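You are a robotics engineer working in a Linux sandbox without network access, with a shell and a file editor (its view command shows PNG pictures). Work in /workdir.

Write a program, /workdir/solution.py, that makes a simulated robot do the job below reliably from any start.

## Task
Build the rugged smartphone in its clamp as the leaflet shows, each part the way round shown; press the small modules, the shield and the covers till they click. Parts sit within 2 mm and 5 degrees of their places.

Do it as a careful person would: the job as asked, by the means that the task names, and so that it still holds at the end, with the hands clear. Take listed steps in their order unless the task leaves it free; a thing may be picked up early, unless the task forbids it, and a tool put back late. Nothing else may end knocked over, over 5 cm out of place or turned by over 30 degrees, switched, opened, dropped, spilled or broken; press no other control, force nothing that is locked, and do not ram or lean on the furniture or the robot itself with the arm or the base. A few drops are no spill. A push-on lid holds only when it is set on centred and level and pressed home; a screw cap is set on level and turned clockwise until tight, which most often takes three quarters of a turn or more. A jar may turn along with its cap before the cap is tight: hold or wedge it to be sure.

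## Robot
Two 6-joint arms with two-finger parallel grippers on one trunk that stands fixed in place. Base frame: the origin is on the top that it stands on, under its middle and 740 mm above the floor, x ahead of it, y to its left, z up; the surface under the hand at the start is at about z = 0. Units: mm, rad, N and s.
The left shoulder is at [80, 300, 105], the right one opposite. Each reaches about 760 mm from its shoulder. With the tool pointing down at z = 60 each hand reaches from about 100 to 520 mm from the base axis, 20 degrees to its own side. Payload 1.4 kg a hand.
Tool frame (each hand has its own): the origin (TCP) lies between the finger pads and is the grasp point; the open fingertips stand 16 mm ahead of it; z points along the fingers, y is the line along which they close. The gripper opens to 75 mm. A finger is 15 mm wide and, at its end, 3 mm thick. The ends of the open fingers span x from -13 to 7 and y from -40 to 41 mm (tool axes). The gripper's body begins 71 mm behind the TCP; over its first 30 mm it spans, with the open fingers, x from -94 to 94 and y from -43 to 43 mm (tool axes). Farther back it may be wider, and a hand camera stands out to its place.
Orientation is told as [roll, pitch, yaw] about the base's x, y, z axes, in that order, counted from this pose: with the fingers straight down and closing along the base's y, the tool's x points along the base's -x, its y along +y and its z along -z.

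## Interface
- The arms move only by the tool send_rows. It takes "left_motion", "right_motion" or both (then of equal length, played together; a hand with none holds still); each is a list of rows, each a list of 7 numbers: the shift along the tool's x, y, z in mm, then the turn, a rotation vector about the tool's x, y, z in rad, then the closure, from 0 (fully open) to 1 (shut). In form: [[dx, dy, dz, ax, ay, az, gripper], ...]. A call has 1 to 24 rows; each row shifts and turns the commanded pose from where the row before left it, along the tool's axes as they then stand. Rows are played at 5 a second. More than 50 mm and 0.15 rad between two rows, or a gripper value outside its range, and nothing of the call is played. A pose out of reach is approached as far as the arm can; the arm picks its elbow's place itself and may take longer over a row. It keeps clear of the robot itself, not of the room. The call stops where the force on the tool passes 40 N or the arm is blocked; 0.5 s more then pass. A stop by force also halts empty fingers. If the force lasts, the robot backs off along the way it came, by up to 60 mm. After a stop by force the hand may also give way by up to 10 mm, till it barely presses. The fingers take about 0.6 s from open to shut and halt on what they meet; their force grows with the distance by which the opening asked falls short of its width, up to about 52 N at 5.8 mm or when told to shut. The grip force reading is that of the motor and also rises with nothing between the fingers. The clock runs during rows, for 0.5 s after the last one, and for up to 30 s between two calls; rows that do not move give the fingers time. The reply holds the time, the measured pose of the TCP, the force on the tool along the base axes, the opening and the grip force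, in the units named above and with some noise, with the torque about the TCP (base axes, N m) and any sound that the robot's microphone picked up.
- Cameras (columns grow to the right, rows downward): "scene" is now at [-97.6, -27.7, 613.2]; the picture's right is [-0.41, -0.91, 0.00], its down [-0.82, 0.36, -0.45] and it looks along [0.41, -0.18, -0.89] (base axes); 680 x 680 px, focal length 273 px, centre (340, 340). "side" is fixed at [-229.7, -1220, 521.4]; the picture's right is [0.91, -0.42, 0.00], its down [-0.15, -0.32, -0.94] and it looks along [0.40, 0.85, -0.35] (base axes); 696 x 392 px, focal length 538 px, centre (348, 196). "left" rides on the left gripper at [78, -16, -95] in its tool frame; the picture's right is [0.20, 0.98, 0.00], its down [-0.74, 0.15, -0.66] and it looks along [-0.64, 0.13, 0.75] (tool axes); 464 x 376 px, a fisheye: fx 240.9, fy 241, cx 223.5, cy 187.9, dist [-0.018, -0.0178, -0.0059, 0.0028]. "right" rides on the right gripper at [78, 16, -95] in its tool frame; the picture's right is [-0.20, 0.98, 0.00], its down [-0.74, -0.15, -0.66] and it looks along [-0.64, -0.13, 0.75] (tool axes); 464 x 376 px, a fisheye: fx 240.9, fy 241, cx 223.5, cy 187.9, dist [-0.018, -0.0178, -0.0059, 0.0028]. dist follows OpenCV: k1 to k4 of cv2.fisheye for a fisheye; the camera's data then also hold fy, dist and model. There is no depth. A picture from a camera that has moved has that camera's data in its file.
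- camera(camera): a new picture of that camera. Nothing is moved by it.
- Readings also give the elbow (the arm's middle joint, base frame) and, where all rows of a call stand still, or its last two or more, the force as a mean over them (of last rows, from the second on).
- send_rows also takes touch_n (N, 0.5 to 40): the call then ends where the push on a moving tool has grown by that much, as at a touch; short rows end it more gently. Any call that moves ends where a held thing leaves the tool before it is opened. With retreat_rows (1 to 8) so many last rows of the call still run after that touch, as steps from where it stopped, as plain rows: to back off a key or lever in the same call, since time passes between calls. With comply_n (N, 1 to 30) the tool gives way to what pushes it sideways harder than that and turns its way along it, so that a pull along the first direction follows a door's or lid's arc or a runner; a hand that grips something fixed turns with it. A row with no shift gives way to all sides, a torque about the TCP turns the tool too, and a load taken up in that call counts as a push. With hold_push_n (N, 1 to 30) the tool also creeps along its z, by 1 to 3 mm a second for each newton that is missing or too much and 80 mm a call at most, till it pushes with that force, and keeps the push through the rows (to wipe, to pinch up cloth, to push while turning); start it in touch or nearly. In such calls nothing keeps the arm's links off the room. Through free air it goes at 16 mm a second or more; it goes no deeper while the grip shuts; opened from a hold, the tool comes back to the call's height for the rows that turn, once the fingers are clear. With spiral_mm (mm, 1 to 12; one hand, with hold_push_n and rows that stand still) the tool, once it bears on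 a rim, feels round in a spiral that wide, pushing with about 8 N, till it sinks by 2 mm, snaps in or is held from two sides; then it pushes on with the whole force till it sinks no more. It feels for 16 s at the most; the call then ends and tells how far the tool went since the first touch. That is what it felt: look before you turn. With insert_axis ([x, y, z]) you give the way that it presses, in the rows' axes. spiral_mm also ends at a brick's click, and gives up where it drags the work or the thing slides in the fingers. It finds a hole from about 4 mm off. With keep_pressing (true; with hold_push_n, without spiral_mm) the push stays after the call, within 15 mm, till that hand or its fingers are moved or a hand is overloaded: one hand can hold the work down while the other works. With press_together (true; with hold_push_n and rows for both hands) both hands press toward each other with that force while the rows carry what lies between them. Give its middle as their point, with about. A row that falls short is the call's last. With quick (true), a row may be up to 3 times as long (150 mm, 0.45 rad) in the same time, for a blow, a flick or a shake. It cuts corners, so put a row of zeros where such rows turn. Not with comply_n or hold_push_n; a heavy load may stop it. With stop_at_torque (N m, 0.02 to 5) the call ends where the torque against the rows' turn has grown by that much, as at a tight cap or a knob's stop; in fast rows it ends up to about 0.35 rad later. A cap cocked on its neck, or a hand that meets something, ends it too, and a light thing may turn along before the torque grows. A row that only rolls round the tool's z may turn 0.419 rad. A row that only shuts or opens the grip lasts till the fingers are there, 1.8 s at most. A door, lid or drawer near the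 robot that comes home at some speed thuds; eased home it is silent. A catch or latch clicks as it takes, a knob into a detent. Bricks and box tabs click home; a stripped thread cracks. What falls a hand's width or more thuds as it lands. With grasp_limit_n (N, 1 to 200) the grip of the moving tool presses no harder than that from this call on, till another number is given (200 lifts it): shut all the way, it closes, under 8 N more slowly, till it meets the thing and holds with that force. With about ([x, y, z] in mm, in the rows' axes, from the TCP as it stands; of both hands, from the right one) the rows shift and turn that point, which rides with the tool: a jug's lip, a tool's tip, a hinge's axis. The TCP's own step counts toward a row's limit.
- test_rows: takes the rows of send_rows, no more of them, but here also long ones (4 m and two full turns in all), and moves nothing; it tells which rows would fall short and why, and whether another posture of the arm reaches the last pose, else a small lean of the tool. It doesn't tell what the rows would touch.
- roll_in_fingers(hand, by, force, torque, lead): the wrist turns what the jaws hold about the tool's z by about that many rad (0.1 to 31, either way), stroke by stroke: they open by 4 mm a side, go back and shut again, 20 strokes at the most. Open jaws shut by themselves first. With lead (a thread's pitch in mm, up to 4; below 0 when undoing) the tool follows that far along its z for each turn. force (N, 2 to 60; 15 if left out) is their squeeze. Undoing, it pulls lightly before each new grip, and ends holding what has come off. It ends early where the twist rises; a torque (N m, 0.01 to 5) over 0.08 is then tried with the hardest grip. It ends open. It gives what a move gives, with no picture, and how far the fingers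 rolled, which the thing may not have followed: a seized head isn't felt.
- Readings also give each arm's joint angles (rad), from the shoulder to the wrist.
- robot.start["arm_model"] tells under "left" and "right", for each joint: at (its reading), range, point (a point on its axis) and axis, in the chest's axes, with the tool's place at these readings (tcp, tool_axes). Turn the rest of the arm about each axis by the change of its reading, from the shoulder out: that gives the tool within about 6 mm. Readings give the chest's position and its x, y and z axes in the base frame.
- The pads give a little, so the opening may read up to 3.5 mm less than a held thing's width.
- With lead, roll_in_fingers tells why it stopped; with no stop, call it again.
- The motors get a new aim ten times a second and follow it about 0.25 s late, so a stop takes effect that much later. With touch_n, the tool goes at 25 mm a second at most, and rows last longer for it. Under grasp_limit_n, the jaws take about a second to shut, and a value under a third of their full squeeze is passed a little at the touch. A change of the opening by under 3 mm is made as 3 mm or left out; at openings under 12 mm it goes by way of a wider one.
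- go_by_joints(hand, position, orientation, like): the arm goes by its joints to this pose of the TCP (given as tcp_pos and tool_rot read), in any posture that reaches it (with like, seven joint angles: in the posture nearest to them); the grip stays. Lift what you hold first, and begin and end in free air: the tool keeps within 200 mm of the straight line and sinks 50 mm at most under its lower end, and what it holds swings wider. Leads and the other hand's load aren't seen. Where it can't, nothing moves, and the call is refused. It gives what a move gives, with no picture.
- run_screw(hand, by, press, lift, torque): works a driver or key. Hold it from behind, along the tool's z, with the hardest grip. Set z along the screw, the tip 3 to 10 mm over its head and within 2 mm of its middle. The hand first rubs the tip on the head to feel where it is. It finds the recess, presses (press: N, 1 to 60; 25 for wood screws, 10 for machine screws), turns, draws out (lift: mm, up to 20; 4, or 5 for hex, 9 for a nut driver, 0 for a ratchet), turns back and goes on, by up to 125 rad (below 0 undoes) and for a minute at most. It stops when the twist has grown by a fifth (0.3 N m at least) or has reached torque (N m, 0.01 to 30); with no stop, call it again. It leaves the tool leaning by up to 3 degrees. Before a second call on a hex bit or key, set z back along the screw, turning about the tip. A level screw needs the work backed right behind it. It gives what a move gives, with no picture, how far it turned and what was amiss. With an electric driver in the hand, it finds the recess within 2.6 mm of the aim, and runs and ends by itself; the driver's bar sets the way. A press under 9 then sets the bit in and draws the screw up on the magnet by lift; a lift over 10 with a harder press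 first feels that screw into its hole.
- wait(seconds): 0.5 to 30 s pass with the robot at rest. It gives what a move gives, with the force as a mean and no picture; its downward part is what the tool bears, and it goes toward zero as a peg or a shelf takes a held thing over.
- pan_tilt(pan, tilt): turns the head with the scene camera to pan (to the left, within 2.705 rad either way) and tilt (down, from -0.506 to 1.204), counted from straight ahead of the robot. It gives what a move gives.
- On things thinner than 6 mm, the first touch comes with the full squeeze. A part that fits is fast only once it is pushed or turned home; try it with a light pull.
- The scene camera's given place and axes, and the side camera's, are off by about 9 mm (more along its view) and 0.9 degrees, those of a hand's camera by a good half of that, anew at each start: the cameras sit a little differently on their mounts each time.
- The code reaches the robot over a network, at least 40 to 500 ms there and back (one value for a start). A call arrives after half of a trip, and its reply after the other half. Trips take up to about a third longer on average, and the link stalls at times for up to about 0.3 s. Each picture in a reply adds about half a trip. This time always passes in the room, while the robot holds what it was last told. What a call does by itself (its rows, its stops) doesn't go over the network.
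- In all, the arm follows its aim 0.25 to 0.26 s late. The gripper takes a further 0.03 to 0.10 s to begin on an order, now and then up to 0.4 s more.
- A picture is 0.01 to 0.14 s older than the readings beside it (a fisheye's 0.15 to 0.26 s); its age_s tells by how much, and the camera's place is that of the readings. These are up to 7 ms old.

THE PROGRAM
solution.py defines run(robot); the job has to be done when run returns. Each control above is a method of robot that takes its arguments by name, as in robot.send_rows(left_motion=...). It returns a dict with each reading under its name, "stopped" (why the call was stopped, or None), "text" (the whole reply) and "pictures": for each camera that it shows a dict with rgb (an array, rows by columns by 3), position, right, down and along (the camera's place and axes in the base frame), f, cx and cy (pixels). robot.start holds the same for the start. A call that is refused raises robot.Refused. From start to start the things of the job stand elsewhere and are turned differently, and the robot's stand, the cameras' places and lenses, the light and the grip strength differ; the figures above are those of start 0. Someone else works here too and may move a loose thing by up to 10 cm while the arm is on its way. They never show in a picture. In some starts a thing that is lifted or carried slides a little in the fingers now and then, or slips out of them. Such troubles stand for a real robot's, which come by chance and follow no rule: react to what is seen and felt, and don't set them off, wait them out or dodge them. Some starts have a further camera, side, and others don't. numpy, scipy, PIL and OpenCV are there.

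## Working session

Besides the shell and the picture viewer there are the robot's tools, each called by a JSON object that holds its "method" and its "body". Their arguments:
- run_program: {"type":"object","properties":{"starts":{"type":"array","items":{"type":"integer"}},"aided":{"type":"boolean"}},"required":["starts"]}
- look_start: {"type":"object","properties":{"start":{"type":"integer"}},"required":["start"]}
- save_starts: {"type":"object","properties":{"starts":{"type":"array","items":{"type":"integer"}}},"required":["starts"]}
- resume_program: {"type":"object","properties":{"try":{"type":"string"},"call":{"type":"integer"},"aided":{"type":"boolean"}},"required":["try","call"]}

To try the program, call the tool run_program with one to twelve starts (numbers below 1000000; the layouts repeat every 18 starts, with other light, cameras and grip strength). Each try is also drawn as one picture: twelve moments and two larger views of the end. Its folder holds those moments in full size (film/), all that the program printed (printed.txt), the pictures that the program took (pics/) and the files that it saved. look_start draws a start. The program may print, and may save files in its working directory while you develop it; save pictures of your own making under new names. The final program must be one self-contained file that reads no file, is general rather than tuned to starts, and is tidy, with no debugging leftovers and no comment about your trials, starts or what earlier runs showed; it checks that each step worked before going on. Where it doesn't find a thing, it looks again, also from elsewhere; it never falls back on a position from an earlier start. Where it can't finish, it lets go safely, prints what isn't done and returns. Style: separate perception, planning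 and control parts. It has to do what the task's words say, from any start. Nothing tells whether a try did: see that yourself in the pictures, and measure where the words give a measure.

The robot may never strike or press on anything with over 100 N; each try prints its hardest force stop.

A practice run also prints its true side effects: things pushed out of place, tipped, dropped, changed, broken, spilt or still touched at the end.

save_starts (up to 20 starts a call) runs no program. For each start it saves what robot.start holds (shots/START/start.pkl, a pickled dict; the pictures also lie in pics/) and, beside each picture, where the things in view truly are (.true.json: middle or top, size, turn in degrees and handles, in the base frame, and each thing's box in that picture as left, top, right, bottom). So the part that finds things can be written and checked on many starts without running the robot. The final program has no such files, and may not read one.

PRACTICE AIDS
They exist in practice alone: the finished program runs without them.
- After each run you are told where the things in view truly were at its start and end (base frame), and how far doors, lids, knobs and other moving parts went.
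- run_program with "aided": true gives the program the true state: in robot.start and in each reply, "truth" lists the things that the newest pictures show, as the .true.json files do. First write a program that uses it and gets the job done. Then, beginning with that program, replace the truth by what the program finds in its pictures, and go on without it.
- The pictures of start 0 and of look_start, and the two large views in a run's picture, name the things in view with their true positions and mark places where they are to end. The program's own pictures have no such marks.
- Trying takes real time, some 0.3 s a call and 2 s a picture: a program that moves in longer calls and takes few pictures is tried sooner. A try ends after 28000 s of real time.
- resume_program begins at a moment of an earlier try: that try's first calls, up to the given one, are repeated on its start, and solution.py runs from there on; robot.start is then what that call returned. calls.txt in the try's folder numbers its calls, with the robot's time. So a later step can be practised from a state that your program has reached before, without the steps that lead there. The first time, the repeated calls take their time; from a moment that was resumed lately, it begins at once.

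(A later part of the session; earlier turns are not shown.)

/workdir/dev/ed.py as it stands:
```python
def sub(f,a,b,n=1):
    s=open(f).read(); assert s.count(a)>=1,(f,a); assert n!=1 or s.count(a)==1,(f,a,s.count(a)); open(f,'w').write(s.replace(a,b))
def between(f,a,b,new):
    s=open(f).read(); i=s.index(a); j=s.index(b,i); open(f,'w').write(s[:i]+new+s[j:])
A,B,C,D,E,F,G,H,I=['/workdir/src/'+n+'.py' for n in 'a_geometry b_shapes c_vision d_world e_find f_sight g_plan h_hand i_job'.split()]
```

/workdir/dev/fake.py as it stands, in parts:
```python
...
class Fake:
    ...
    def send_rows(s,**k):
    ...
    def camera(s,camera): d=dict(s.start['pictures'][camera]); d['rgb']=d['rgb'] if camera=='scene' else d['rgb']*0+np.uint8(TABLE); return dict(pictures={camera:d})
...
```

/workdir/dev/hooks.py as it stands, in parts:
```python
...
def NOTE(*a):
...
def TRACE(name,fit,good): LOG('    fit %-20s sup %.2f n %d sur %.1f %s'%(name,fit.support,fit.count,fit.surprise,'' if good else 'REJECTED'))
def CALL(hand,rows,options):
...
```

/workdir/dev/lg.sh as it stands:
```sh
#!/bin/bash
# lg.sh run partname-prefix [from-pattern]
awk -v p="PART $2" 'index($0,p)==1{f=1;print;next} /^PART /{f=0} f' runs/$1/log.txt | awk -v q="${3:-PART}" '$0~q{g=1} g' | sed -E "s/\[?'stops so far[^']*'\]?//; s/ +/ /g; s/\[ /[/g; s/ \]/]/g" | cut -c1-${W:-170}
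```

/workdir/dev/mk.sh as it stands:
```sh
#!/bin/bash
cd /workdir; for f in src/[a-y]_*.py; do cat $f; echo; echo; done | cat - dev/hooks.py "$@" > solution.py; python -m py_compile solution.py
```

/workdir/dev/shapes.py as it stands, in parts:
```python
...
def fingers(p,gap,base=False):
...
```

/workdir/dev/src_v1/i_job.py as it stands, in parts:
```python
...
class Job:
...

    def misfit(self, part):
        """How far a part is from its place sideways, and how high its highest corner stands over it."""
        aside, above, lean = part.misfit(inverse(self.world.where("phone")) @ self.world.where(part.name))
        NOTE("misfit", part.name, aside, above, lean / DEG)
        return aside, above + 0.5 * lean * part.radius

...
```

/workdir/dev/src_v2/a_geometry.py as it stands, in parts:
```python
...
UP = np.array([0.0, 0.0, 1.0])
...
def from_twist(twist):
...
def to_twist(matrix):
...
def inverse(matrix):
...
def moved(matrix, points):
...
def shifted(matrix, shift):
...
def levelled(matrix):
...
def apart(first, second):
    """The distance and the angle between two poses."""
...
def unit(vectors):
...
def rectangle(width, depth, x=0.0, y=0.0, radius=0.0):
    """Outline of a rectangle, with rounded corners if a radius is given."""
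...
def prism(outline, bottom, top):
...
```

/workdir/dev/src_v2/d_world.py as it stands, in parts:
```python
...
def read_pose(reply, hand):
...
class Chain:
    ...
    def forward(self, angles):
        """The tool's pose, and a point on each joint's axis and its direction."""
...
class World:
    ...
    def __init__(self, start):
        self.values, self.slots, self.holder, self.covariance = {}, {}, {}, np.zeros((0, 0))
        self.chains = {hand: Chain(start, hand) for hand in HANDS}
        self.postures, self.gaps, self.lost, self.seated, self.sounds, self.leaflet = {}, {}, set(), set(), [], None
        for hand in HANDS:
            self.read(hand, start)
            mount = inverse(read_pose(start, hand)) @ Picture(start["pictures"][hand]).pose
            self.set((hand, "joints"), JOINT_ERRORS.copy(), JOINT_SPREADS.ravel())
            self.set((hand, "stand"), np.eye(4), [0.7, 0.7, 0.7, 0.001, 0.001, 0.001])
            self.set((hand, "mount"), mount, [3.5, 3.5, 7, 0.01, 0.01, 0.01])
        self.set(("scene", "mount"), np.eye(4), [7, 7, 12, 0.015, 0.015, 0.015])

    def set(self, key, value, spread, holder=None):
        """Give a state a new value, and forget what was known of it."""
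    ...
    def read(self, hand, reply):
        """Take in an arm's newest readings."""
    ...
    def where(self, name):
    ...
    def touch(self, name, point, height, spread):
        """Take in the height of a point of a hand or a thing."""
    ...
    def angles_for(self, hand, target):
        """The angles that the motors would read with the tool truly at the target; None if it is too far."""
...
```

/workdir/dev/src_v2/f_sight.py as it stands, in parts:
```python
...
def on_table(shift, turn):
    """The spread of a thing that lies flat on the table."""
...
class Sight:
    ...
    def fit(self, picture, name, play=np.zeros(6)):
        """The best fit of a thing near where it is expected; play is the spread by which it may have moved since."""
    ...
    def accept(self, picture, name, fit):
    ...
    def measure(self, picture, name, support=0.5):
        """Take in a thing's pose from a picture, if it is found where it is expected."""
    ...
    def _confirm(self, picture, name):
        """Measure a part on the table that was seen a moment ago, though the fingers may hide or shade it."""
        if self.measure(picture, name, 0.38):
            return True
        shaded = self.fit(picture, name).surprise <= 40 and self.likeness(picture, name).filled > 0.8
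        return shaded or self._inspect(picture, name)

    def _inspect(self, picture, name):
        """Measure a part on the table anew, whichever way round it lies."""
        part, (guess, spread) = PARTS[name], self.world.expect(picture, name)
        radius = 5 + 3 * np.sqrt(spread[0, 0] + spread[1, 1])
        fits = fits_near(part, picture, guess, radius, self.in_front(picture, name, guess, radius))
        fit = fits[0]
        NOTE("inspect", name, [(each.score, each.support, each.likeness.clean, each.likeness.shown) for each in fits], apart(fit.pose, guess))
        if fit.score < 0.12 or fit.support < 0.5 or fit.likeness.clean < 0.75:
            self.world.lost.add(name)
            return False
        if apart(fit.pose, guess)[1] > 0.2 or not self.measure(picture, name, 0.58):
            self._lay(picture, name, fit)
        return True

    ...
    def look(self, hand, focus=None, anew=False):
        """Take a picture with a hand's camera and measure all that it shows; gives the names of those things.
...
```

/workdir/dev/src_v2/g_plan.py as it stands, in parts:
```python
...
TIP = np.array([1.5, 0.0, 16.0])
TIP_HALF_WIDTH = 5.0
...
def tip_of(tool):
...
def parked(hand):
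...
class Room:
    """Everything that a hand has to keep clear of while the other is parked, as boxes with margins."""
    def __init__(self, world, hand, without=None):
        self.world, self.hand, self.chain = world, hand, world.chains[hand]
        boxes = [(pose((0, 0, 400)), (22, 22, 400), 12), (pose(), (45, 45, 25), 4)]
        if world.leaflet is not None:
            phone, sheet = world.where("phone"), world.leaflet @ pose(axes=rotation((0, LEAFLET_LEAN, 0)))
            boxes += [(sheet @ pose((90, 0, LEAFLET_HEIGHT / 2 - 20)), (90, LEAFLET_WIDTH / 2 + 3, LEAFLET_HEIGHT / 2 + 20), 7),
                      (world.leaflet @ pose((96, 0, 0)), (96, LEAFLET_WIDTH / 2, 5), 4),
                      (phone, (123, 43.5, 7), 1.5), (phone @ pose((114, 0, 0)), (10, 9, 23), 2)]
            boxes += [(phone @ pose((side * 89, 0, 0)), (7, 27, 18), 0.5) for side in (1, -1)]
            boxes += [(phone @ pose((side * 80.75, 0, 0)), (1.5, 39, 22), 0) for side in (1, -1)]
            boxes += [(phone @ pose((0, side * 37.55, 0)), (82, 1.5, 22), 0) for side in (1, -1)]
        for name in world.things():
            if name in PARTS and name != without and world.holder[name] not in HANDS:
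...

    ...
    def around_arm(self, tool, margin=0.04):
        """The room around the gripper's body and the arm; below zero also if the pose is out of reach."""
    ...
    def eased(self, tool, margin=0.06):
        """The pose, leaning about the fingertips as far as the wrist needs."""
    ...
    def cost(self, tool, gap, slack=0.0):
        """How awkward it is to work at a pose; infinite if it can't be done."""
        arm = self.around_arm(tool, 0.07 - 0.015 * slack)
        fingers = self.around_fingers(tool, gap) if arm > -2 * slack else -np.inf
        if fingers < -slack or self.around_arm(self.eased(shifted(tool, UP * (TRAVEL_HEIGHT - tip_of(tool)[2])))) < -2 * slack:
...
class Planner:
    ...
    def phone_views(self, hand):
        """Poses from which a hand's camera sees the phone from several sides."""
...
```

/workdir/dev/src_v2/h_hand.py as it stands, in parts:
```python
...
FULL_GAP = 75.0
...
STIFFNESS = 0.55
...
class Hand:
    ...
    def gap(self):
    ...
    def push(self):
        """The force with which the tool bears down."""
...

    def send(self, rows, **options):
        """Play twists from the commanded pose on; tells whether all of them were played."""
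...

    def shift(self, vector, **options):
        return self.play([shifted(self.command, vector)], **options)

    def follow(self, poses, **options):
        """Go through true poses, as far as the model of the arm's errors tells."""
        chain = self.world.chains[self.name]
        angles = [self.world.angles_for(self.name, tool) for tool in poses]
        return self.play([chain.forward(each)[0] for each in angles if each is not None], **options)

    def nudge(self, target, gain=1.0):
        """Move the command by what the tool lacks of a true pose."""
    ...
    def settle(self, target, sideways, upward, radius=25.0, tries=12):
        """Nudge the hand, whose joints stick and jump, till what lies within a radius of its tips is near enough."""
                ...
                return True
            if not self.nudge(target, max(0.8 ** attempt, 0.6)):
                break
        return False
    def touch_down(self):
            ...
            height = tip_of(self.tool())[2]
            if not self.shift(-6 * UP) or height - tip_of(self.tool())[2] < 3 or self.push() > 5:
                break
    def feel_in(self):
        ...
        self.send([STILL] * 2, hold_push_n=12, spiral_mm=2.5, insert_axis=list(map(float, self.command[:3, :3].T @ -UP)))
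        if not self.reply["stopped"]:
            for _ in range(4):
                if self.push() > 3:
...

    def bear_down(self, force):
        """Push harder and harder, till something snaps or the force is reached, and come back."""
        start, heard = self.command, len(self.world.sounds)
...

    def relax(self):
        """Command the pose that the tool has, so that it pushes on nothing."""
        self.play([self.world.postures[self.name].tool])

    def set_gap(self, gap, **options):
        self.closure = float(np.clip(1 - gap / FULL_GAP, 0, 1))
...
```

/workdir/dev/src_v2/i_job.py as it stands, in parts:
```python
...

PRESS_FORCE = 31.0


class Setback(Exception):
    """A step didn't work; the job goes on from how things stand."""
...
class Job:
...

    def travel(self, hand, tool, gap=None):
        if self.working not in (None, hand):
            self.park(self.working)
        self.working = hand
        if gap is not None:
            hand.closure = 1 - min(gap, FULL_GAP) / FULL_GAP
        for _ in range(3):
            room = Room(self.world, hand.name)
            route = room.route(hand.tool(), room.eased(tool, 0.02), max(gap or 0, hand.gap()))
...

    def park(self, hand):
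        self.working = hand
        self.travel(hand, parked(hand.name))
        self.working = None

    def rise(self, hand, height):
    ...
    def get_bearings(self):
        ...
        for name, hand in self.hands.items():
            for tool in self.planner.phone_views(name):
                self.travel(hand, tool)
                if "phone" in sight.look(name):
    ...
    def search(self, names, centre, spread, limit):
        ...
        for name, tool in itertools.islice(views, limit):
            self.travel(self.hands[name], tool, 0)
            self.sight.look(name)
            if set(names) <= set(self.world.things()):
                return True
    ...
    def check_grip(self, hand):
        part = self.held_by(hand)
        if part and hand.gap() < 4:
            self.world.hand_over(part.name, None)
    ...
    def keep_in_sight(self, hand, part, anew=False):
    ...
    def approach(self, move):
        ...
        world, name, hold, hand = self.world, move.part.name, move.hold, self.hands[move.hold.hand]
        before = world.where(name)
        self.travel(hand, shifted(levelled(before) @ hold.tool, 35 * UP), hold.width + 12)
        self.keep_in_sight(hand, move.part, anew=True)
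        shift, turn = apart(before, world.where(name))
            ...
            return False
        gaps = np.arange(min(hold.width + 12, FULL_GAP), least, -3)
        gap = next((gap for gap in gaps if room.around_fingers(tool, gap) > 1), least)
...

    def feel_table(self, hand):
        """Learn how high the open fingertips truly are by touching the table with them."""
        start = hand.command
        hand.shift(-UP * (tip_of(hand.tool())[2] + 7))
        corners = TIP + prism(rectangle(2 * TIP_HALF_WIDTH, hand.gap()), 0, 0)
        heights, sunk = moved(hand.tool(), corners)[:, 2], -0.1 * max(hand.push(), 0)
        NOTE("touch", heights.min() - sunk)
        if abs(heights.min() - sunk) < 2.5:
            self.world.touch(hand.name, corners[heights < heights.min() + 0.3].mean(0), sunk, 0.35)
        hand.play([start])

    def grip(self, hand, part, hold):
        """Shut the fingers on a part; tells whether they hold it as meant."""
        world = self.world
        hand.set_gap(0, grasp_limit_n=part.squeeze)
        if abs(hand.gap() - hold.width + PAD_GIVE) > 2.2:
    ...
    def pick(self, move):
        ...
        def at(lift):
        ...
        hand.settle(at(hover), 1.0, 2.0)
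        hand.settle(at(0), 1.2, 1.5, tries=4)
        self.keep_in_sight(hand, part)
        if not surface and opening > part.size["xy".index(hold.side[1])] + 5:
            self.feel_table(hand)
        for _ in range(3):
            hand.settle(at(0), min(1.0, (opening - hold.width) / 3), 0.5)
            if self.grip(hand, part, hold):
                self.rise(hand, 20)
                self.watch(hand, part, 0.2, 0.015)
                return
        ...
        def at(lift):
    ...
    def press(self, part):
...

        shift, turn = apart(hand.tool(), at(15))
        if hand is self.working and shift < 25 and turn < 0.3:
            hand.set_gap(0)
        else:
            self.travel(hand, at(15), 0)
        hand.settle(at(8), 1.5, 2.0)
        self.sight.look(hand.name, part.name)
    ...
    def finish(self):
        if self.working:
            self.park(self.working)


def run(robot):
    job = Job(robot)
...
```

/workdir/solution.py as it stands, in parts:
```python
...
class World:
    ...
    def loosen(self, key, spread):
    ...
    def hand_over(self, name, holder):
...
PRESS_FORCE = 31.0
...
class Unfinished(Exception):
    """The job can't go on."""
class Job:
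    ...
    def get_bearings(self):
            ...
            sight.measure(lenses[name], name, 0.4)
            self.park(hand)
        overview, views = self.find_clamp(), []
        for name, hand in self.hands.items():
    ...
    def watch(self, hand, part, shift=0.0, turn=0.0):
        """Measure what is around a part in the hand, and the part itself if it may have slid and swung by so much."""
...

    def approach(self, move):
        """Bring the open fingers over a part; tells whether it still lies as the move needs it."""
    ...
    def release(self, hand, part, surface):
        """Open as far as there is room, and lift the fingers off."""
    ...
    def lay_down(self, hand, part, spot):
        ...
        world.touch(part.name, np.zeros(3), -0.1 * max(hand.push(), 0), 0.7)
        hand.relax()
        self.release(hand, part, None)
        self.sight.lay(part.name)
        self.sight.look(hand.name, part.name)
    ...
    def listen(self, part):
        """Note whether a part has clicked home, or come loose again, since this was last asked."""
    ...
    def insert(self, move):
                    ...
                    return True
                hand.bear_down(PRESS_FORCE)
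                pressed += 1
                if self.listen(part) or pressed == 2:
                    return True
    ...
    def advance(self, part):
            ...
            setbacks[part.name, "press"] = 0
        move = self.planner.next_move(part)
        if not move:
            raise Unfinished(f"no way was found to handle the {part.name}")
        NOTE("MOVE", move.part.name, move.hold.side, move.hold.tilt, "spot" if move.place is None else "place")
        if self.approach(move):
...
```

```bash
cd /workdir && cat > /tmp/e1.py <<'E'
exec(open('/workdir/dev/ed.py').read())
between(H,'    def send(self','    def shift(self','''    def _take(self, reply):
        self.reply = reply
        self.world.read(self.name, reply)
        self.world.sounds += re.findall("snap|pop", str(reply.get("heard")))

    def _motion(self, rows):
        return {self.name + "_motion": [[*map(float, row), self.closure] for row in rows]}

    def _commands(self, poses):
        """The commands that bring the tool to true poses, as far as the model of the arm's errors tells."""
        angles = [self.world.angles_for(self.name, tool) for tool in poses]
        return [self.world.chains[self.name].forward(each)[0] for each in angles if each is not None]

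    def send(self, rows, **options):
        """Play twists from the commanded pose on; tells whether all of them were played."""
        for first in range(0, len(rows), 24):
            batch = rows[first:first + 24]
            self._take(self.robot.send_rows(**self._motion(batch), **options))
            CALL(self, batch, options)
            if self.reply["stopped"] or "out of reach" in self.reply["text"] or "spiral_mm" in options:
                self.relax()
                return False
            for row in batch:
                self.command = self.command @ from_twist(row)
        return True

    def relax(self):
        """Command the pose that the tool has, so that it pushes on nothing."""
        position, orientation, angles = (self.reply[f"{self.name}_{key}"] for key in ("tcp_pos", "tool_rot", "joint angles"))
        self.command = read_pose(self.reply, self.name)
        try:
            self._take(self.robot.go_by_joints(hand=self.name, position=position, orientation=orientation, like=angles))
        except self.robot.Refused as refusal:
            NOTE("REFUSED", refusal)

    def meets_robot(self, poses):
        """Whether the arm would meet the robot's own body on a way through true poses."""
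        commands = [self.command] + self._commands(poses)
        rows = [to_twist(inverse(a) @ b) for a, b in zip(commands, commands[1:])]
        return "meet the robot" in self.robot.test_rows(**self._motion(rows))["text"]

    def play(self, commands, step=45.0, **options):
        rows, before = [], self.command
        for command in commands:
            twist = to_twist(inverse(before) @ command)
            count = int(max(np.linalg.norm(twist[:3]) / step, np.linalg.norm(twist[3:]) / 0.145)) + 1
            between = [before @ from_twist(twist * i / count) for i in range(count + 1)]
            rows += [to_twist(inverse(a) @ b) for a, b in zip(between, between[1:])]
            before = command
        return self.send(rows, **options)

''')
between(H,'    def follow(self','    def nudge(self','''    def follow(self, poses, **options):
        return self.play(self._commands(poses), **options)

''')
sub(H,'''            if not self.nudge(target, max(0.8 ** attempt, 0.6)):
''','''            if self.touches() or not self.nudge(target, max(0.8 ** attempt, 0.6)):
''')
sub(H,'''    def _take(self''','''    def touches(self):
        return self.push() > 6

    def _take(self''')
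sub(H,"< 3 or self.push() > 5:","< 3 or self.touches():")
between(H,'''        if not self.reply["stopped"]:
            for _ in range(4)''','''
    def bear_down''','''        if self.touches():
            self.shift(UP * self.push() / STIFFNESS)
''')
between(H,'''    def relax(self):
        """Command the pose that the tool has, so that it pushes on nothing."""
        self.play(''','    def set_gap','')

between(I,'    def travel(self','    def park(self','''    def take_up(self, hand, gap):
        """Get a hand ready to work: park the other one, and set the fingers where they touch nothing."""
        if self.working not in (None, hand):
            self.park(self.working)
        self.working, gap = hand, min(gap, FULL_GAP)
        if abs(gap - hand.gap()) > 3:
            if tip_of(hand.tool())[2] < CLEAR_HEIGHT:
                self.rise(hand, CLEAR_HEIGHT + 6 - tip_of(hand.tool())[2])
            hand.set_gap(gap)

    def route(self, hand, tool):
        room = Room(self.world, hand.name)
        return room.route(hand.tool(), room.eased(tool, 0.02), hand.gap())

    def travel(self, hand, tool):
        for _ in range(3):
            route = self.route(hand, tool)
            arrived = hand.follow(route + route[-1:])
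            self.check_grip(hand)
            if arrived:
                return
            hand.shift(12 * self.outward(hand, hand.tool()) + 10 * UP)
        raise Setback("the way is blocked")

    def outward(self, hand, tool):
        return unit((tip_of(tool) - self.world.chains[hand.name].points[0]) * (1, 1, 0))

''')
sub(I,'''        self.working = hand
        self.travel(hand, parked(hand.name))
''','''        self.travel(hand, parked(hand.name))
''')
sub(I,"PRESS_FORCE = 31.0\n","PRESS_FORCE = 31.0\nCLEAR_HEIGHT = 38.0\n")
sub(I,'''            for tool in self.planner.phone_views(name):
''','''            self.take_up(hand, hand.gap())
            for tool in self.planner.phone_views(name):
''')
sub(I,'''            self.travel(self.hands[name], tool, 0)
            self.sight.look(name)
''','''            try:
                self.take_up(self.hands[name], 0)
                self.travel(self.hands[name], tool)
            except Setback:
                continue
            self.sight.look(name)
''')
sub(I,"if part and hand.gap() < 4:","if part and hand.gap() < self.hold.width - 4.5:")
between(I,'        before = world.where(name)\n','        self.keep_in_sight(hand, move.part, anew=True)','''        before, widest = world.where(name), hold.width + 12
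        if move.part.module and not world.holder[name]:
            widest = max(widest, move.part.span(hold) + 9)
        self.take_up(hand, widest)
        tool = levelled(before) @ hold.tool
        route = self.route(hand, shifted(tool, 35 * UP))
        inward = shifted(tool, -5 * self.outward(hand, tool))
        if hand.meets_robot(route[::-len(route) // 12][::-1] + [shifted(inward, 35 * UP), shifted(inward, -8 * UP)]):
            NOTE("barred")
            world.barred.append((hand.name, tool))
            return False
        self.travel(hand, shifted(tool, 35 * UP))
''')
sub(I,"gaps = np.arange(min(hold.width + 12, FULL_GAP), least, -3)","gaps = np.arange(min(widest, FULL_GAP), least, -3)")
between(I,'    def feel_table','    def grip(','''    def feel_table(self, hand):
        """Learn how high the open fingertips truly are by touching the table with them; gives how wrong the belief was."""
        start = hand.command
        hand.shift(-UP * (tip_of(hand.tool())[2] + 7))
        if hand.push() < 2:
            hand.shift(-4 * UP)
        corners = TIP + prism(rectangle(2 * TIP_HALF_WIDTH, hand.gap()), 0, 0)
        heights, sunk = moved(hand.tool(), corners)[:, 2], -0.1 * max(hand.push(), 0)
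        NOTE("touch", heights.min() - sunk)
        if abs(heights.min() - sunk) < 4.5:
            self.world.touch(hand.name, corners[heights < heights.min() + 0.3].mean(0), sunk, 0.35)
        hand.play([start])
        return heights.min() - sunk

''')
between(I,'''        hand.settle(at(0), 1.2, 1.5, tries=4)''','''        for _ in range(3):
            hand.settle(at(0), min''','''        hand.settle(at(0), 1.2, 1.5, tries=4)
        self.keep_in_sight(hand, part)
        error = tip_of(hand.tool())[2] - tip_of(at(0))[2] if hand.touches() else 0
        if not surface and opening > part.span(hold) + 5 and error < 2:
            error = self.feel_table(hand)
            if abs(error) > 1.5:
                self.keep_in_sight(hand, part)
        for _ in range(3 if abs(error) < 4.5 and not hand.touches() else 0):
            hand.settle(at(0), min''')
s=open(I).read(); s=s.replace('''            hand.settle(at(0), min        for _ in range(3):
            hand.settle(at(0), min''','''            hand.settle(at(0), min'''); open(I,'w').write(s)
sub(I,'''        shift, turn = apart(hand.tool(), at(15))
        if hand is self.working and shift < 25 and turn < 0.3:
            hand.set_gap(0)
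        else:
            self.travel(hand, at(15), 0)
''','''        self.take_up(hand, 0)
        shift, turn = apart(hand.tool(), at(15))
        if shift > 25 or turn > 0.3:
            self.travel(hand, at(15))
''')
sub(I,'''        if self.working:
            self.park(self.working)


def run''','''        """Lay down what is still held, and take the hands away."""
        for step in (self.unload, lambda: self.working and self.park(self.working)):
            try:
                step()
            except (Setback, self.robot.Refused) as reason:
                print(f"Could not tidy up: {reason}.")


def run''')
sub(B,'''    def misfit(self''','''    def span(self, hold):
        """The part's whole width between the fingers."""
        return self.size["xy".index(hold.side[1])]

    def misfit(self''')
sub(D,"set(), set(), [], None\n","set(), set(), [], None\n        self.barred = []\n")
sub(G,'''        arm = self.around_arm(tool, 0.07 - 0.015 * slack)
''','''        if any(hand == self.hand and np.all(np.less(apart(tool, other), (8, 0.1))) for hand, other in self.world.barred):
            return np.inf
        arm = self.around_arm(tool, 0.07 - 0.015 * slack)
''')
sub(G,"(phone, (123, 43.5, 7), 1.5)","(phone, (123, 43.5, 7), 2.5)")
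sub(F,'''        shaded = self.fit(picture, name).surprise''','''        nudged = self.fit(picture, name, on_table(2.5, 0.12))
        TRACE("  nudged", nudged, True)
        if nudged.support > 0.58 and nudged.surprise <= 40:
            self.accept(picture, name, nudged)
            return True
        shaded = self.fit(picture, name).surprise''')
sub(F,'''        if apart(fit.pose, guess)[1] > 0.2 or not self.measure(picture, name, 0.58):''','''        if np.any(np.greater(apart(fit.pose, guess), (4, 0.2))) or not self.measure(picture, name, 0.58):''')
E
python /tmp/e1.py && sed -n '/def pick/,/def release/p' src/i_job.py; cat dev/fake.py | head -50
```

```text
    def pick(self, move):
        world, part, hold, hand = self.world, move.part, move.hold, self.hands[move.hold.hand]

        def at(lift):
            return shifted(levelled(world.where(part.name)) @ hold.tool, UP * lift)

        surface, opening, self.hold = world.holder[part.name], hand.gap(), hold
        if not surface:
            self.taken_from = levelled(world.where(part.name))
        hover = (part.size[2] + 4 - hold.height) + (3 if surface else 0)
        hand.follow([at(hover)], step=20.0)
        self.keep_in_sight(hand, part)
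        hand.settle(at(hover), 1.0, 2.0)
        hand.settle(at(0), 1.2, 1.5, tries=4)
        self.keep_in_sight(hand, part)
        error = tip_of(hand.tool())[2] - tip_of(at(0))[2] if hand.touches() else 0
        if not surface and opening > part.span(hold) + 5 and error < 2:
            error = self.feel_table(hand)
            if abs(error) > 1.5:
                self.keep_in_sight(hand, part)
        for _ in range(3 if abs(error) < 4.5 and not hand.touches() else 0):
            hand.settle(at(0), min(1.0, (opening - hold.width) / 3), 0.5)
            if self.grip(hand, part, hold):
                self.rise(hand, 20)
                self.watch(hand, part, 0.2, 0.015)
                return
            world.hand_over(part.name, surface)
            hand.set_gap(opening)
            world.loosen(part.name, on_table(0.7, 0.03))
            self.keep_in_sight(hand, part)
        self.rise(hand, 25)
        world.loosen(part.name, on_table(3, 0.2))
        self.planner.setbacks[part.name, hold.side] += 1
        raise Setback(f"no good grip on the {part.name}")

    def release(self, hand, part, surface):
# kinematic stand-in: checks that the code runs
import sys,os; os.makedirs('/tmp/fk',exist_ok=True); os.chdir('/tmp/fk'); exec(open('/workdir/solution.py').read())
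import json
class Fake:
    class Refused(Exception): pass
    def __init__(s,n):
        s.start=pickle.load(open(f'/workdir/shots/{n}/start.pkl','rb')); s.start['truth']=json.load(open(f'/workdir/shots/{n}/pics/000_scene.true.json'))['things']; s.T={h:read_pose(s.start,h) for h in HANDS}; s.l=dict(s.start); s.ch={h:Chain(s.start,h) for h in HANDS}
    def send_rows(s,**k):
        from scipy.spatial.transform import Rotation as R
        s.l=dict(s.l,stopped=None,text='')
        for h in HANDS:
            for r in k.get(h+'_motion',[]):
                assert np.linalg.norm(r[:3])<=50 and np.linalg.norm(r[3:6])<=.15; s.T[h]=s.T[h]@from_twist(np.array(r[:6])); s.l[h+'_finger_gap']=75*(1-r[6])
                if s.ch[h].margin(s.ch[h].solve(s.T[h]))<0: print('LIMIT',h,s.ch[h].solve(s.T[h]))
            s.l[h+'_tcp_pos']=s.T[h][:3,3]; s.l[h+'_tool_rot']=R.from_matrix(s.T[h][:3,:3]@DOWN).as_euler('xyz')
        return s.l
    def camera(s,camera): d=dict(s.start['pictures'][camera]); d['rgb']=d['rgb'] if camera=='scene' else d['rgb']*0+np.uint8(TABLE); return dict(pictures={camera:d})
t=time.time(); run(Fake(int(sys.argv[1]))); print(time.time()-t,len(REC))
```

```bash
cd /workdir && cat > /tmp/e2.py <<'E'
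exec(open('/workdir/dev/ed.py').read())
between(I,'    def approach(self','        self.keep_in_sight(hand, move.part, anew=True)','''    def opening_for(self, move):
        """How wide the fingers come to a part; around a small one, wide enough to feel the table beside it."""
        beside = move.part.module and not self.world.holder[move.part.name]
        return min(max(move.hold.width + 12, beside * (move.part.span(move.hold) + 9)), FULL_GAP)

    def next_move(self, part):
        """The planner's next move; close to the robot's own body, the robot is asked whether it can make it."""
        while True:
            move = self.planner.next_move(part)
            if not move:
                raise Unfinished(f"no way was found to handle the {part.name}")
            hand, tool = self.hands[move.hold.hand], levelled(self.world.where(move.part.name)) @ move.hold.tool
            self.take_up(hand, self.opening_for(move))
            if min(np.hypot(*(tip_of(tool) - base)[:2]) for base in (0, self.world.chains[hand.name].points[0])) > 215:
                return move
            room, inward = Room(self.world, hand.name), shifted(tool, -5 * self.outward(hand, tool))
            route = self.route(hand, shifted(tool, 35 * UP))
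            route = route[::-len(route) // 12][::-1] + [room.eased(shifted(inward, lift * UP), 0.02) for lift in (35, -8)]
            if not hand.meets_robot(route):
                return move
            NOTE("barred", move.hold.side, move.hold.tilt)
            self.world.barred.append((hand.name, tool))

    def approach(self, move):
        """Bring the open fingers over a part; tells whether it still lies as the move needs it."""
        world, name, hold, hand = self.world, move.part.name, move.hold, self.hands[move.hold.hand]
        before = world.where(name)
        self.travel(hand, shifted(levelled(before) @ hold.tool, 35 * UP))
''')
sub(I,"np.arange(min(widest, FULL_GAP), least, -3)","np.arange(self.opening_for(move), least, -3)")
sub(I,'''        move = self.planner.next_move(part)
        if not move:
            raise Unfinished(f"no way was found to handle the {part.name}")
        NOTE("MOVE"''','''        move = self.next_move(part)
        NOTE("MOVE"''')
between(I,'    def pick(self','    def release(self','''    def over(self, part, lift):
        """The tool's pose for the present hold on a part where it lies, raised by so much."""
        return shifted(levelled(self.world.where(part.name)) @ self.hold.tool, UP * lift)

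    def lower(self, hand, part):
        """Lower the open fingers around a part; tells whether they got there without landing on something."""
        on_phone = self.world.holder[part.name]
        hover = part.size[2] - self.hold.height + (7 if on_phone else 4)
        hand.follow([self.over(part, hover)], step=20.0)
        self.keep_in_sight(hand, part)
        hand.settle(self.over(part, hover), 1.0, 2.0)
        hand.settle(self.over(part, 0), 1.2, 1.5, tries=4)
        if hand.touches():
            hand.relax()
            if (tip_of(hand.tool()) - tip_of(self.over(part, 0)))[2] > 2.2:
                return False
        self.keep_in_sight(hand, part)
        if on_phone or hand.gap() < part.span(self.hold) + 5:
            return True
        error = self.feel_table(hand)
        if abs(error) > 1.5:
            self.keep_in_sight(hand, part)
        return abs(error) < TOUCH_RANGE

    def pick(self, move):
        world, part, hand = self.world, move.part, self.hands[move.hold.hand]
        surface, opening, self.hold = world.holder[part.name], hand.gap(), move.hold
        if not surface:
            self.taken_from = levelled(world.where(part.name))
        for _ in range(3 if self.lower(hand, part) else 0):
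            hand.settle(self.over(part, 0), min(1.0, (opening - move.hold.width) / 3), 0.5)
            if self.grip(hand, part, move.hold):
                self.rise(hand, 20)
                self.watch(hand, part, 0.2, 0.015)
                return
            world.hand_over(part.name, surface)
            hand.set_gap(opening)
            world.loosen(part.name, on_table(0.7, 0.03))
            self.keep_in_sight(hand, part)
        self.rise(hand, 25)
        world.loosen(part.name, on_table(3, 0.2))
        self.planner.setbacks[part.name, move.hold.side] += 1
        raise Setback(f"no good grip on the {part.name}")

''')
sub(I,"if abs(heights.min() - sunk) < 4.5:","if abs(heights.min() - sunk) < TOUCH_RANGE:")
sub(I,"CLEAR_HEIGHT = 38.0\n","CLEAR_HEIGHT = 38.0\nTOUCH_RANGE = 4.5\n")
sub(I,'''        if hand.push() < 2:
            hand.shift(-4 * UP)
''','''        if hand.push() < 1.5:
            hand.shift(-4 * UP)
''')
sub(I,'''        hand.play([start])
        return heights''','''        hand.play([start])
        return heights''')
between(I,'''
        def at(lift):
            return shifted(levelled(world.where(part.name)) @ hold.tool, UP * lift)

        self.take_up(hand, 0)''','''        hand.bear_down(PRESS_FORCE)
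        self.listen(part)
        self.rise(hand, 18)''','''        self.take_up(hand, 0)
        self.hold = hold
        if np.any(np.greater(apart(hand.tool(), self.over(part, 15)), (25, 0.3))):
            self.travel(hand, self.over(part, 15))
        hand.settle(self.over(part, 8), 1.5, 2.0)
        self.sight.look(hand.name, part.name)
        hand.settle(self.over(part, 2.5), 0.8, 1.5)
''')
sub(I,'''            self.park(hand)
        overview''','''            hand.relax()
            self.park(hand)
        overview''')
sub('/workdir/dev/fake.py',"    def camera(s","    def go_by_joints(s,**k): return dict(s.l,stopped=None,text='')\n    def test_rows(s,**k): return dict(text='')\n    def camera(s")
E
python /tmp/e2.py && dev/mk.sh && OMP_NUM_THREADS=1 timeout 500 python dev/fake.py 3 2>&1 | tail -5; python -m pyflakes solution.py 2>&1 | head; grep -h "^touch" runs/016*/log.txt | awk '{printf "%s ", $2}'; grep -h -B1 "^touch" runs/016*/log.txt | grep -oE "F \([^)]*\)" | awk '{printf "%s ", $4}'
```

```text
Stopped: the phone could not be made out from near by. Not done: large black camera, small teal camera, white earpiece, gold camera, green main board, copper shield, red headphone jack, blue charging module, loudspeaker, silver buzzer, yellow card reader, silver battery, black camera cover, grey speaker cover, orange battery door
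calls 24 pics 8 cpu 2
2.3335392475128174 24
python3.13: No module named pyflakes
0.14 -0.78 8.52 4.75 0.48 0.79 0.12 3.42 6.52 1.63 0.52 2.30 -0.47 0.14 0.62 0.37 0.45 0.89 -0.47 0.44 0.23 1.40 -0.57 1.06 -0.95 1.09 -0.06 6.80) 3.20) 18.40) 15.80) 7.90) 7.80) 5.60) 12.20) 15.90) 7.70) 7.20) 9.90) 3.60) 5.20) 6.00) 8.00) 6.00) 9.10) 4.80) 6.80) 4.50) 11.60) 5.00) 7.00) 3.80) 7.30) 2.90) 
```

{"method": "run_program", "body": {"starts": [39,45,47], "aided": true}}

```text
start 39: the program ran to its end; ended at 1666 s after 949 calls; force stops 0; side effects: none; picture: runs/018_start39/film.png
truly, at the start (base frame, mm): green main board middle [514.0, 317.0, 4.0], turned 96.0 degrees; silver battery middle [192.0, 316.0, 5.0], turned 25.0 degrees; large black camera middle [171.0, 51.0, 4.0], turned -134.0 degrees; gold camera middle [279.0, 176.0, 4.0], turned 75.0 degrees; small teal camera middle [347.0, 210.0, 4.0], turned -114.0 degrees; white earpiece middle [443.0, -44.0, 4.0], turned -134.0 degrees; loudspeaker middle [487.0, -295.0, 4.0], turned -160.0 degrees; blue charging module middle [465.0, 123.0, 4.0], turned 169.0 degrees; yellow card reader middle [452.0, -7.0, 3.0], turned -104.0 degrees; silver buzzer middle [465.0, -89.0, 3.0], turned 179.0 degrees; red headphone jack middle [293.0, 306.0, 4.0], turned 41.0 degrees; black camera cover middle [311.0, -327.0, 7.0], turned 62.0 degrees; grey speaker cover middle [192.0, -179.0, 7.0], turned -36.0 degrees; orange battery door middle [381.0, -176.0, 7.0], turned -24.0 degrees; copper shield middle [363.0, 266.0, 3.0], turned -39.0 degrees; leaflet middle [615.0, 31.0, 133.0], turned -89.0 degrees
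truly, at the end (base frame, mm): green main board middle [375.0, 93.0, 22.0], turned -90.0 degrees; silver battery middle [375.0, 47.0, 23.0], turned -90.0 degrees; large black camera middle [398.0, 118.0, 23.0], turned 90.0 degrees; gold camera middle [378.0, 118.0, 23.0], turned 0.0 degrees; small teal camera middle [362.0, 118.0, 23.0], turned -180.0 degrees; white earpiece middle [347.0, 118.0, 22.0], turned -90.0 degrees; loudspeaker middle [395.0, -6.0, 22.0], turned 90.0 degrees; blue charging module middle [368.0, -20.0, 22.0], turned 90.0 degrees; yellow card reader middle [370.0, 4.0, 21.0], turned 180.0 degrees; silver buzzer middle [349.0, 3.0, 21.0], turned -90.0 degrees; red headphone jack middle [348.0, -19.0, 22.0], turned -90.0 degrees; black camera cover middle [375.0, 104.0, 28.0], turned -90.0 degrees; grey speaker cover middle [375.0, -7.0, 28.0], turned -90.0 degrees; orange battery door middle [375.0, 47.0, 28.0], turned -90.0 degrees; copper shield middle [368.0, 93.0, 24.0], turned -91.0 degrees
Setback: the green main board slipped out of the fingers.
Setback: the orange battery door is not where it was.
Setback: the orange battery door is not where it was.
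Setback: the orange battery door is not where it was.
Setback: the orange battery door is not where it was.
Setback: the orange battery door is not where it was.
Setback: the orange battery door is not where it was.
Setback: the orange battery door is not where it was.
The phone is built.
calls 950 pics 231 cpu 258

start 45: the program ran to its end; ended at 1633 s after 1068 calls; force stops 0; side effects: none; picture: runs/018_start45/film.png
truly, at the start (base frame, mm): green main board middle [273.0, -204.0, 4.0], turned -143.0 degrees; silver battery middle [272.0, 16.0, 5.0], turned -117.0 degrees; large black camera middle [478.0, 150.0, 4.0], turned 180.0 degrees; gold camera middle [308.0, 123.0, 4.0], turned -123.0 degrees; small teal camera middle [431.0, -78.0, 4.0], turned -68.0 degrees; loudspeaker middle [306.0, -103.0, 4.0], turned -152.0 degrees; blue charging module middle [404.0, -249.0, 4.0], turned 56.0 degrees; yellow card reader middle [208.0, -255.0, 3.0], turned -4.0 degrees; silver buzzer middle [136.0, 78.0, 3.0], turned 27.0 degrees; red headphone jack middle [396.0, -321.0, 4.0], turned 147.0 degrees; black camera cover middle [561.0, -353.0, 7.0], turned 0.0 degrees; grey speaker cover middle [268.0, -393.0, 7.0], turned -85.0 degrees; orange battery door middle [238.0, -521.0, 7.0], turned -83.0 degrees; copper shield middle [361.0, 71.0, 3.0], turned -139.0 degrees; leaflet middle [609.0, -32.0, 133.0], turned -91.0 degrees
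truly, at the end (base frame, mm): green main board middle [375.0, -57.0, 22.0], turned -90.0 degrees; silver battery middle [375.0, -103.0, 23.0], turned -90.0 degrees; large black camera middle [398.0, -32.0, 23.0], turned -180.0 degrees; gold camera middle [378.0, -32.0, 23.0], turned -90.0 degrees; white earpiece middle [348.0, -32.0, 22.0], turned -90.0 degrees; loudspeaker middle [395.0, -156.0, 22.0], turned 90.0 degrees; blue charging module middle [368.0, -170.0, 22.0], turned -90.0 degrees; yellow card reader middle [370.0, -146.0, 21.0], turned -90.0 degrees; silver buzzer middle [349.0, -147.0, 21.0], turned 90.0 degrees; red headphone jack middle [348.0, -169.0, 22.0], turned 91.0 degrees; black camera cover middle [375.0, -46.0, 28.0], turned -90.0 degrees; grey speaker cover middle [375.0, -157.0, 28.0], turned -89.0 degrees; orange battery door middle [238.0, -521.0, 7.0], turned -83.0 degrees; copper shield middle [368.0, -57.0, 24.0], turned -90.0 degrees
Setback: the orange battery door is not where it was.
Setback: the orange battery door is not where it was.
Setback: the orange battery door is not where it was.
Setback: the orange battery door is not where it was.
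Setback: the orange battery door is not where it was.
Setback: the orange battery door is not where it was.
Setback: the orange battery door is not where it was.
Setback: the orange battery door is not where it was.
Setback: the orange battery door is not where it was.
Setback: the orange battery door is not where it was.
Setback: the orange battery door is not where it was.
Setback: the orange battery door is not where it was.
Setback: the orange battery door is not where it was.
Setback: the orange battery door is not where it was.
Stopped: the orange battery door would not go into its place. Not done: orange battery door
calls 1069 pics 279 cpu 237

start 47: the program ran to its end; ended at 1697 s after 1046 calls; force stops 0; side effects: none; picture: runs/018_start47/film.png
truly, at the start (base frame, mm): green main board middle [345.0, 225.0, 4.0], turned -167.0 degrees; silver battery middle [160.0, 230.0, 5.0], turned -76.0 degrees; large black camera middle [214.0, 103.0, 4.0], turned 54.0 degrees; gold camera middle [249.0, 139.0, 4.0], turned -163.0 degrees; small teal camera middle [443.0, 39.0, 4.0], turned 55.0 degrees; white earpiece middle [318.0, 126.0, 4.0], turned -122.0 degrees; loudspeaker middle [312.0, -103.0, 4.0], turned 71.0 degrees; blue charging module middle [279.0, 69.0, 4.0], turned -140.0 degrees; yellow card reader middle [462.0, 136.0, 3.0], turned -151.0 degrees; silver buzzer middle [404.0, 184.0, 3.0], turned 30.0 degrees; red headphone jack middle [128.0, -157.0, 4.0], turned -17.0 degrees; black camera cover middle [107.0, 14.0, 7.0], turned -139.0 degrees; grey speaker cover middle [475.0, -224.0, 7.0], turned 126.0 degrees; orange battery door middle [289.0, -394.0, 7.0], turned -1.0 degrees; copper shield middle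 [283.0, 15.0, 3.0], turned -94.0 degrees; leaflet middle [622.0, 66.0, 133.0], turned -90.0 degrees
truly, at the end (base frame, mm): green main board middle [375.0, 93.0, 22.0], turned -90.0 degrees; silver battery middle [375.0, 47.0, 23.0], turned -90.0 degrees; large black camera middle [398.0, 118.0, 23.0], turned -90.0 degrees; gold camera middle [378.0, 118.0, 23.0], turned -90.0 degrees; white earpiece middle [348.0, 118.0, 22.0], turned -90.0 degrees; loudspeaker middle [395.0, -6.0, 22.0], turned 91.0 degrees; blue charging module middle [368.0, -20.0, 22.0], turned -90.0 degrees; yellow card reader middle [370.0, 4.0, 21.0], turned 179.0 degrees; silver buzzer middle [349.0, 3.0, 21.0], turned 91.0 degrees; black camera cover middle [375.0, 104.0, 28.0], turned -90.0 degrees; grey speaker cover middle [375.0, -7.0, 28.0], turned -89.0 degrees; orange battery door middle [289.0, -394.0, 7.0], turned -1.0 degrees; copper shield middle [368.0, 93.0, 24.0], turned -90.0 degrees
Setback: no good grip on the white earpiece.
Setback: no good grip on the red headphone jack.
Setback: the silver buzzer is not where it was.
Setback: no good grip on the grey speaker cover.
Setback: the orange battery door is not where it was.
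Setback: the orange battery door is not where it was.
Setback: the orange battery door is not where it was.
Setback: the orange battery door is not where it was.
Setback: the orange battery door is not where it was.
Setback: the orange battery door is not where it was.
Setback: the orange battery door is not where it was.
Setback: the orange battery door is not where it was.
Setback: the orange battery door is not where it was.
Setback: the orange battery door is not where it was.
Setback: the orange battery door is not where it was.
Setback: the orange battery door is not where it was.
Setback: the orange battery door is not where it was.
Setback: the orange battery door is not where it was.
Stopped: the orange battery door would not go into its place. Not done: orange battery door
calls 1047 pics 273 cpu 271
```

```bash
cd /workdir; dev/lg.sh 018_start47 orange | head -50
```

```text
PART orange battery door
direct 0.73
 l t1525.7 n24 [276.38 204.16 -144.28] tip [266.66 439.8 119.82] F (-0.60 0.00 -1.20) gap 62.00 
 l t1526.7 n2 [0. -0. 0.] tip [266.77 439.89 119.85] F (-1.20 -0.30 -2.10) gap 62.00 
MOVE orange battery door (right x 1) -0.12 place
 r t1531.0 n18 [-4.99 31.64 70.03] tip [259.63 -411.04 45.72] F (0.70 -1.40 0.30) gap 32.00 
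look right orange battery door #967
 fit right sup 0.61 n 303 sur 3.2 
inspect orange battery door ((0.49 0.69 0.70 0.99)) (2.31 0.02)
SETBACK the orange battery door is not where it was
 r t1533.3 n1 [0. 0. 0.] tip [259.47 -410.43 44.47] F (-0.30 -1.00 -0.60) gap 0.00 
 r t1537.7 n19 [19.85 8.18 -62.2] tip [232.34 -378.62 109.56] F (1.20 1.20 0.30) gap 0.00 
look right None #970
 fit right sup 0.49 n 213 sur 8.3 
found orange battery door 0.47 [262.31 -408.68] False TRUE [289.0, -394.0] yaw -1.0 tilt 0 z [0.0, 14.0]
direct 0.73
 r t1539.3 n1 [0. 0. 0.] tip [232.29 -379.18 109.6] F (1.30 0.70 0.70) gap 30.00 
MOVE orange battery door (right x 1) -0.12 place
 r t1543.5 n18 [-22.78 -1.41 62.46] tip [262.72 -408.37 46.48] F (1.30 0.10 0.90) gap 30.00 
look right orange battery door #973
 fit right sup 0.61 n 304 sur 6.2 
inspect orange battery door ((0.50 0.69 0.69 0.99)) (2.19 0.02)
SETBACK the orange battery door is not where it was
 r t1545.8 n1 [0. 0. 0.] tip [262.97 -408.16 45.73] F (0.40 0.80 0.30) gap 0.00 
 r t1550.3 n19 [23.48 3.94 -62.33] tip [233.44 -378.27 112.53] F (0.70 0.10 0.60) gap 0.00 
look right None #976
 fit right sup 0.50 n 213 sur 81.6 REJECTED
found orange battery door 0.49 [262.23 -409.08] False TRUE [289.0, -394.0] yaw -1.0 tilt 0 z [0.0, 14.0]
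direct 0.73
 r t1551.8 n1 [0. 0. 0.] tip [233.44 -378.63 112.74] F (0.10 0.50 -0.40) gap 30.00 
MOVE orange battery door (right x 3) -0.12 place
 r t1554.9 n12 [-38.99 -15.36 65.39] tip [263.02 -407.66 46.92] F (-1.30 0.30 0.60) gap 30.00 
look right orange battery door #979
 fit right sup 0.60 n 301 sur 4.1 
inspect orange battery door ((0.47 0.71 0.73 0.98)) (1.25 0.01)
SETBACK the orange battery door is not where it was
 r t1557.0 n1 [0. 0. 0.] tip [262.11 -407.65 45.47] F (0.50 -0.10 -0.70) gap 0.00 
 r t1560.3 n13 [39.09 8.74 -65.66] tip [231.73 -380.43 110.19] F (0.70 -2.10 -0.70) gap 0.00 
look right None #982
 fit right sup 0.50 n 213 sur 8.3 
found orange battery door 0.49 [262.3 -408.29] False TRUE [289.0, -394.0] yaw -1.0 tilt 0 z [0.0, 14.0]
direct 0.73
 r t1561.8 n1 [0. 0. 0.] tip [231.57 -380.45 110.42] F (0.90 -0.60 1.50) gap 30.00 
MOVE orange battery door (right x 1) -0.12 place
 r t1566.1 n18 [-23.91 -1.73 62.51] tip [262.55 -408.49 46.71] F (1.20 -0.90 0.00) gap 30.00 
look right orange battery door #985
 fit right sup 0.61 n 304 sur 9.1 
inspect orange battery door ((0.50 0.68 0.68 0.99)) (1.83 0.02)
SETBACK the orange battery door is not where it was
 r t1568.3 n1 [0. 0. 0.] tip [261.83 -408. 45.86] F (-0.20 -0.10 0.30) gap 0.00 
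```

```bash
cd /workdir && OMP_NUM_THREADS=1 python dev/vw.py 018_start47 160 967 970
```

```text
(no output)
```

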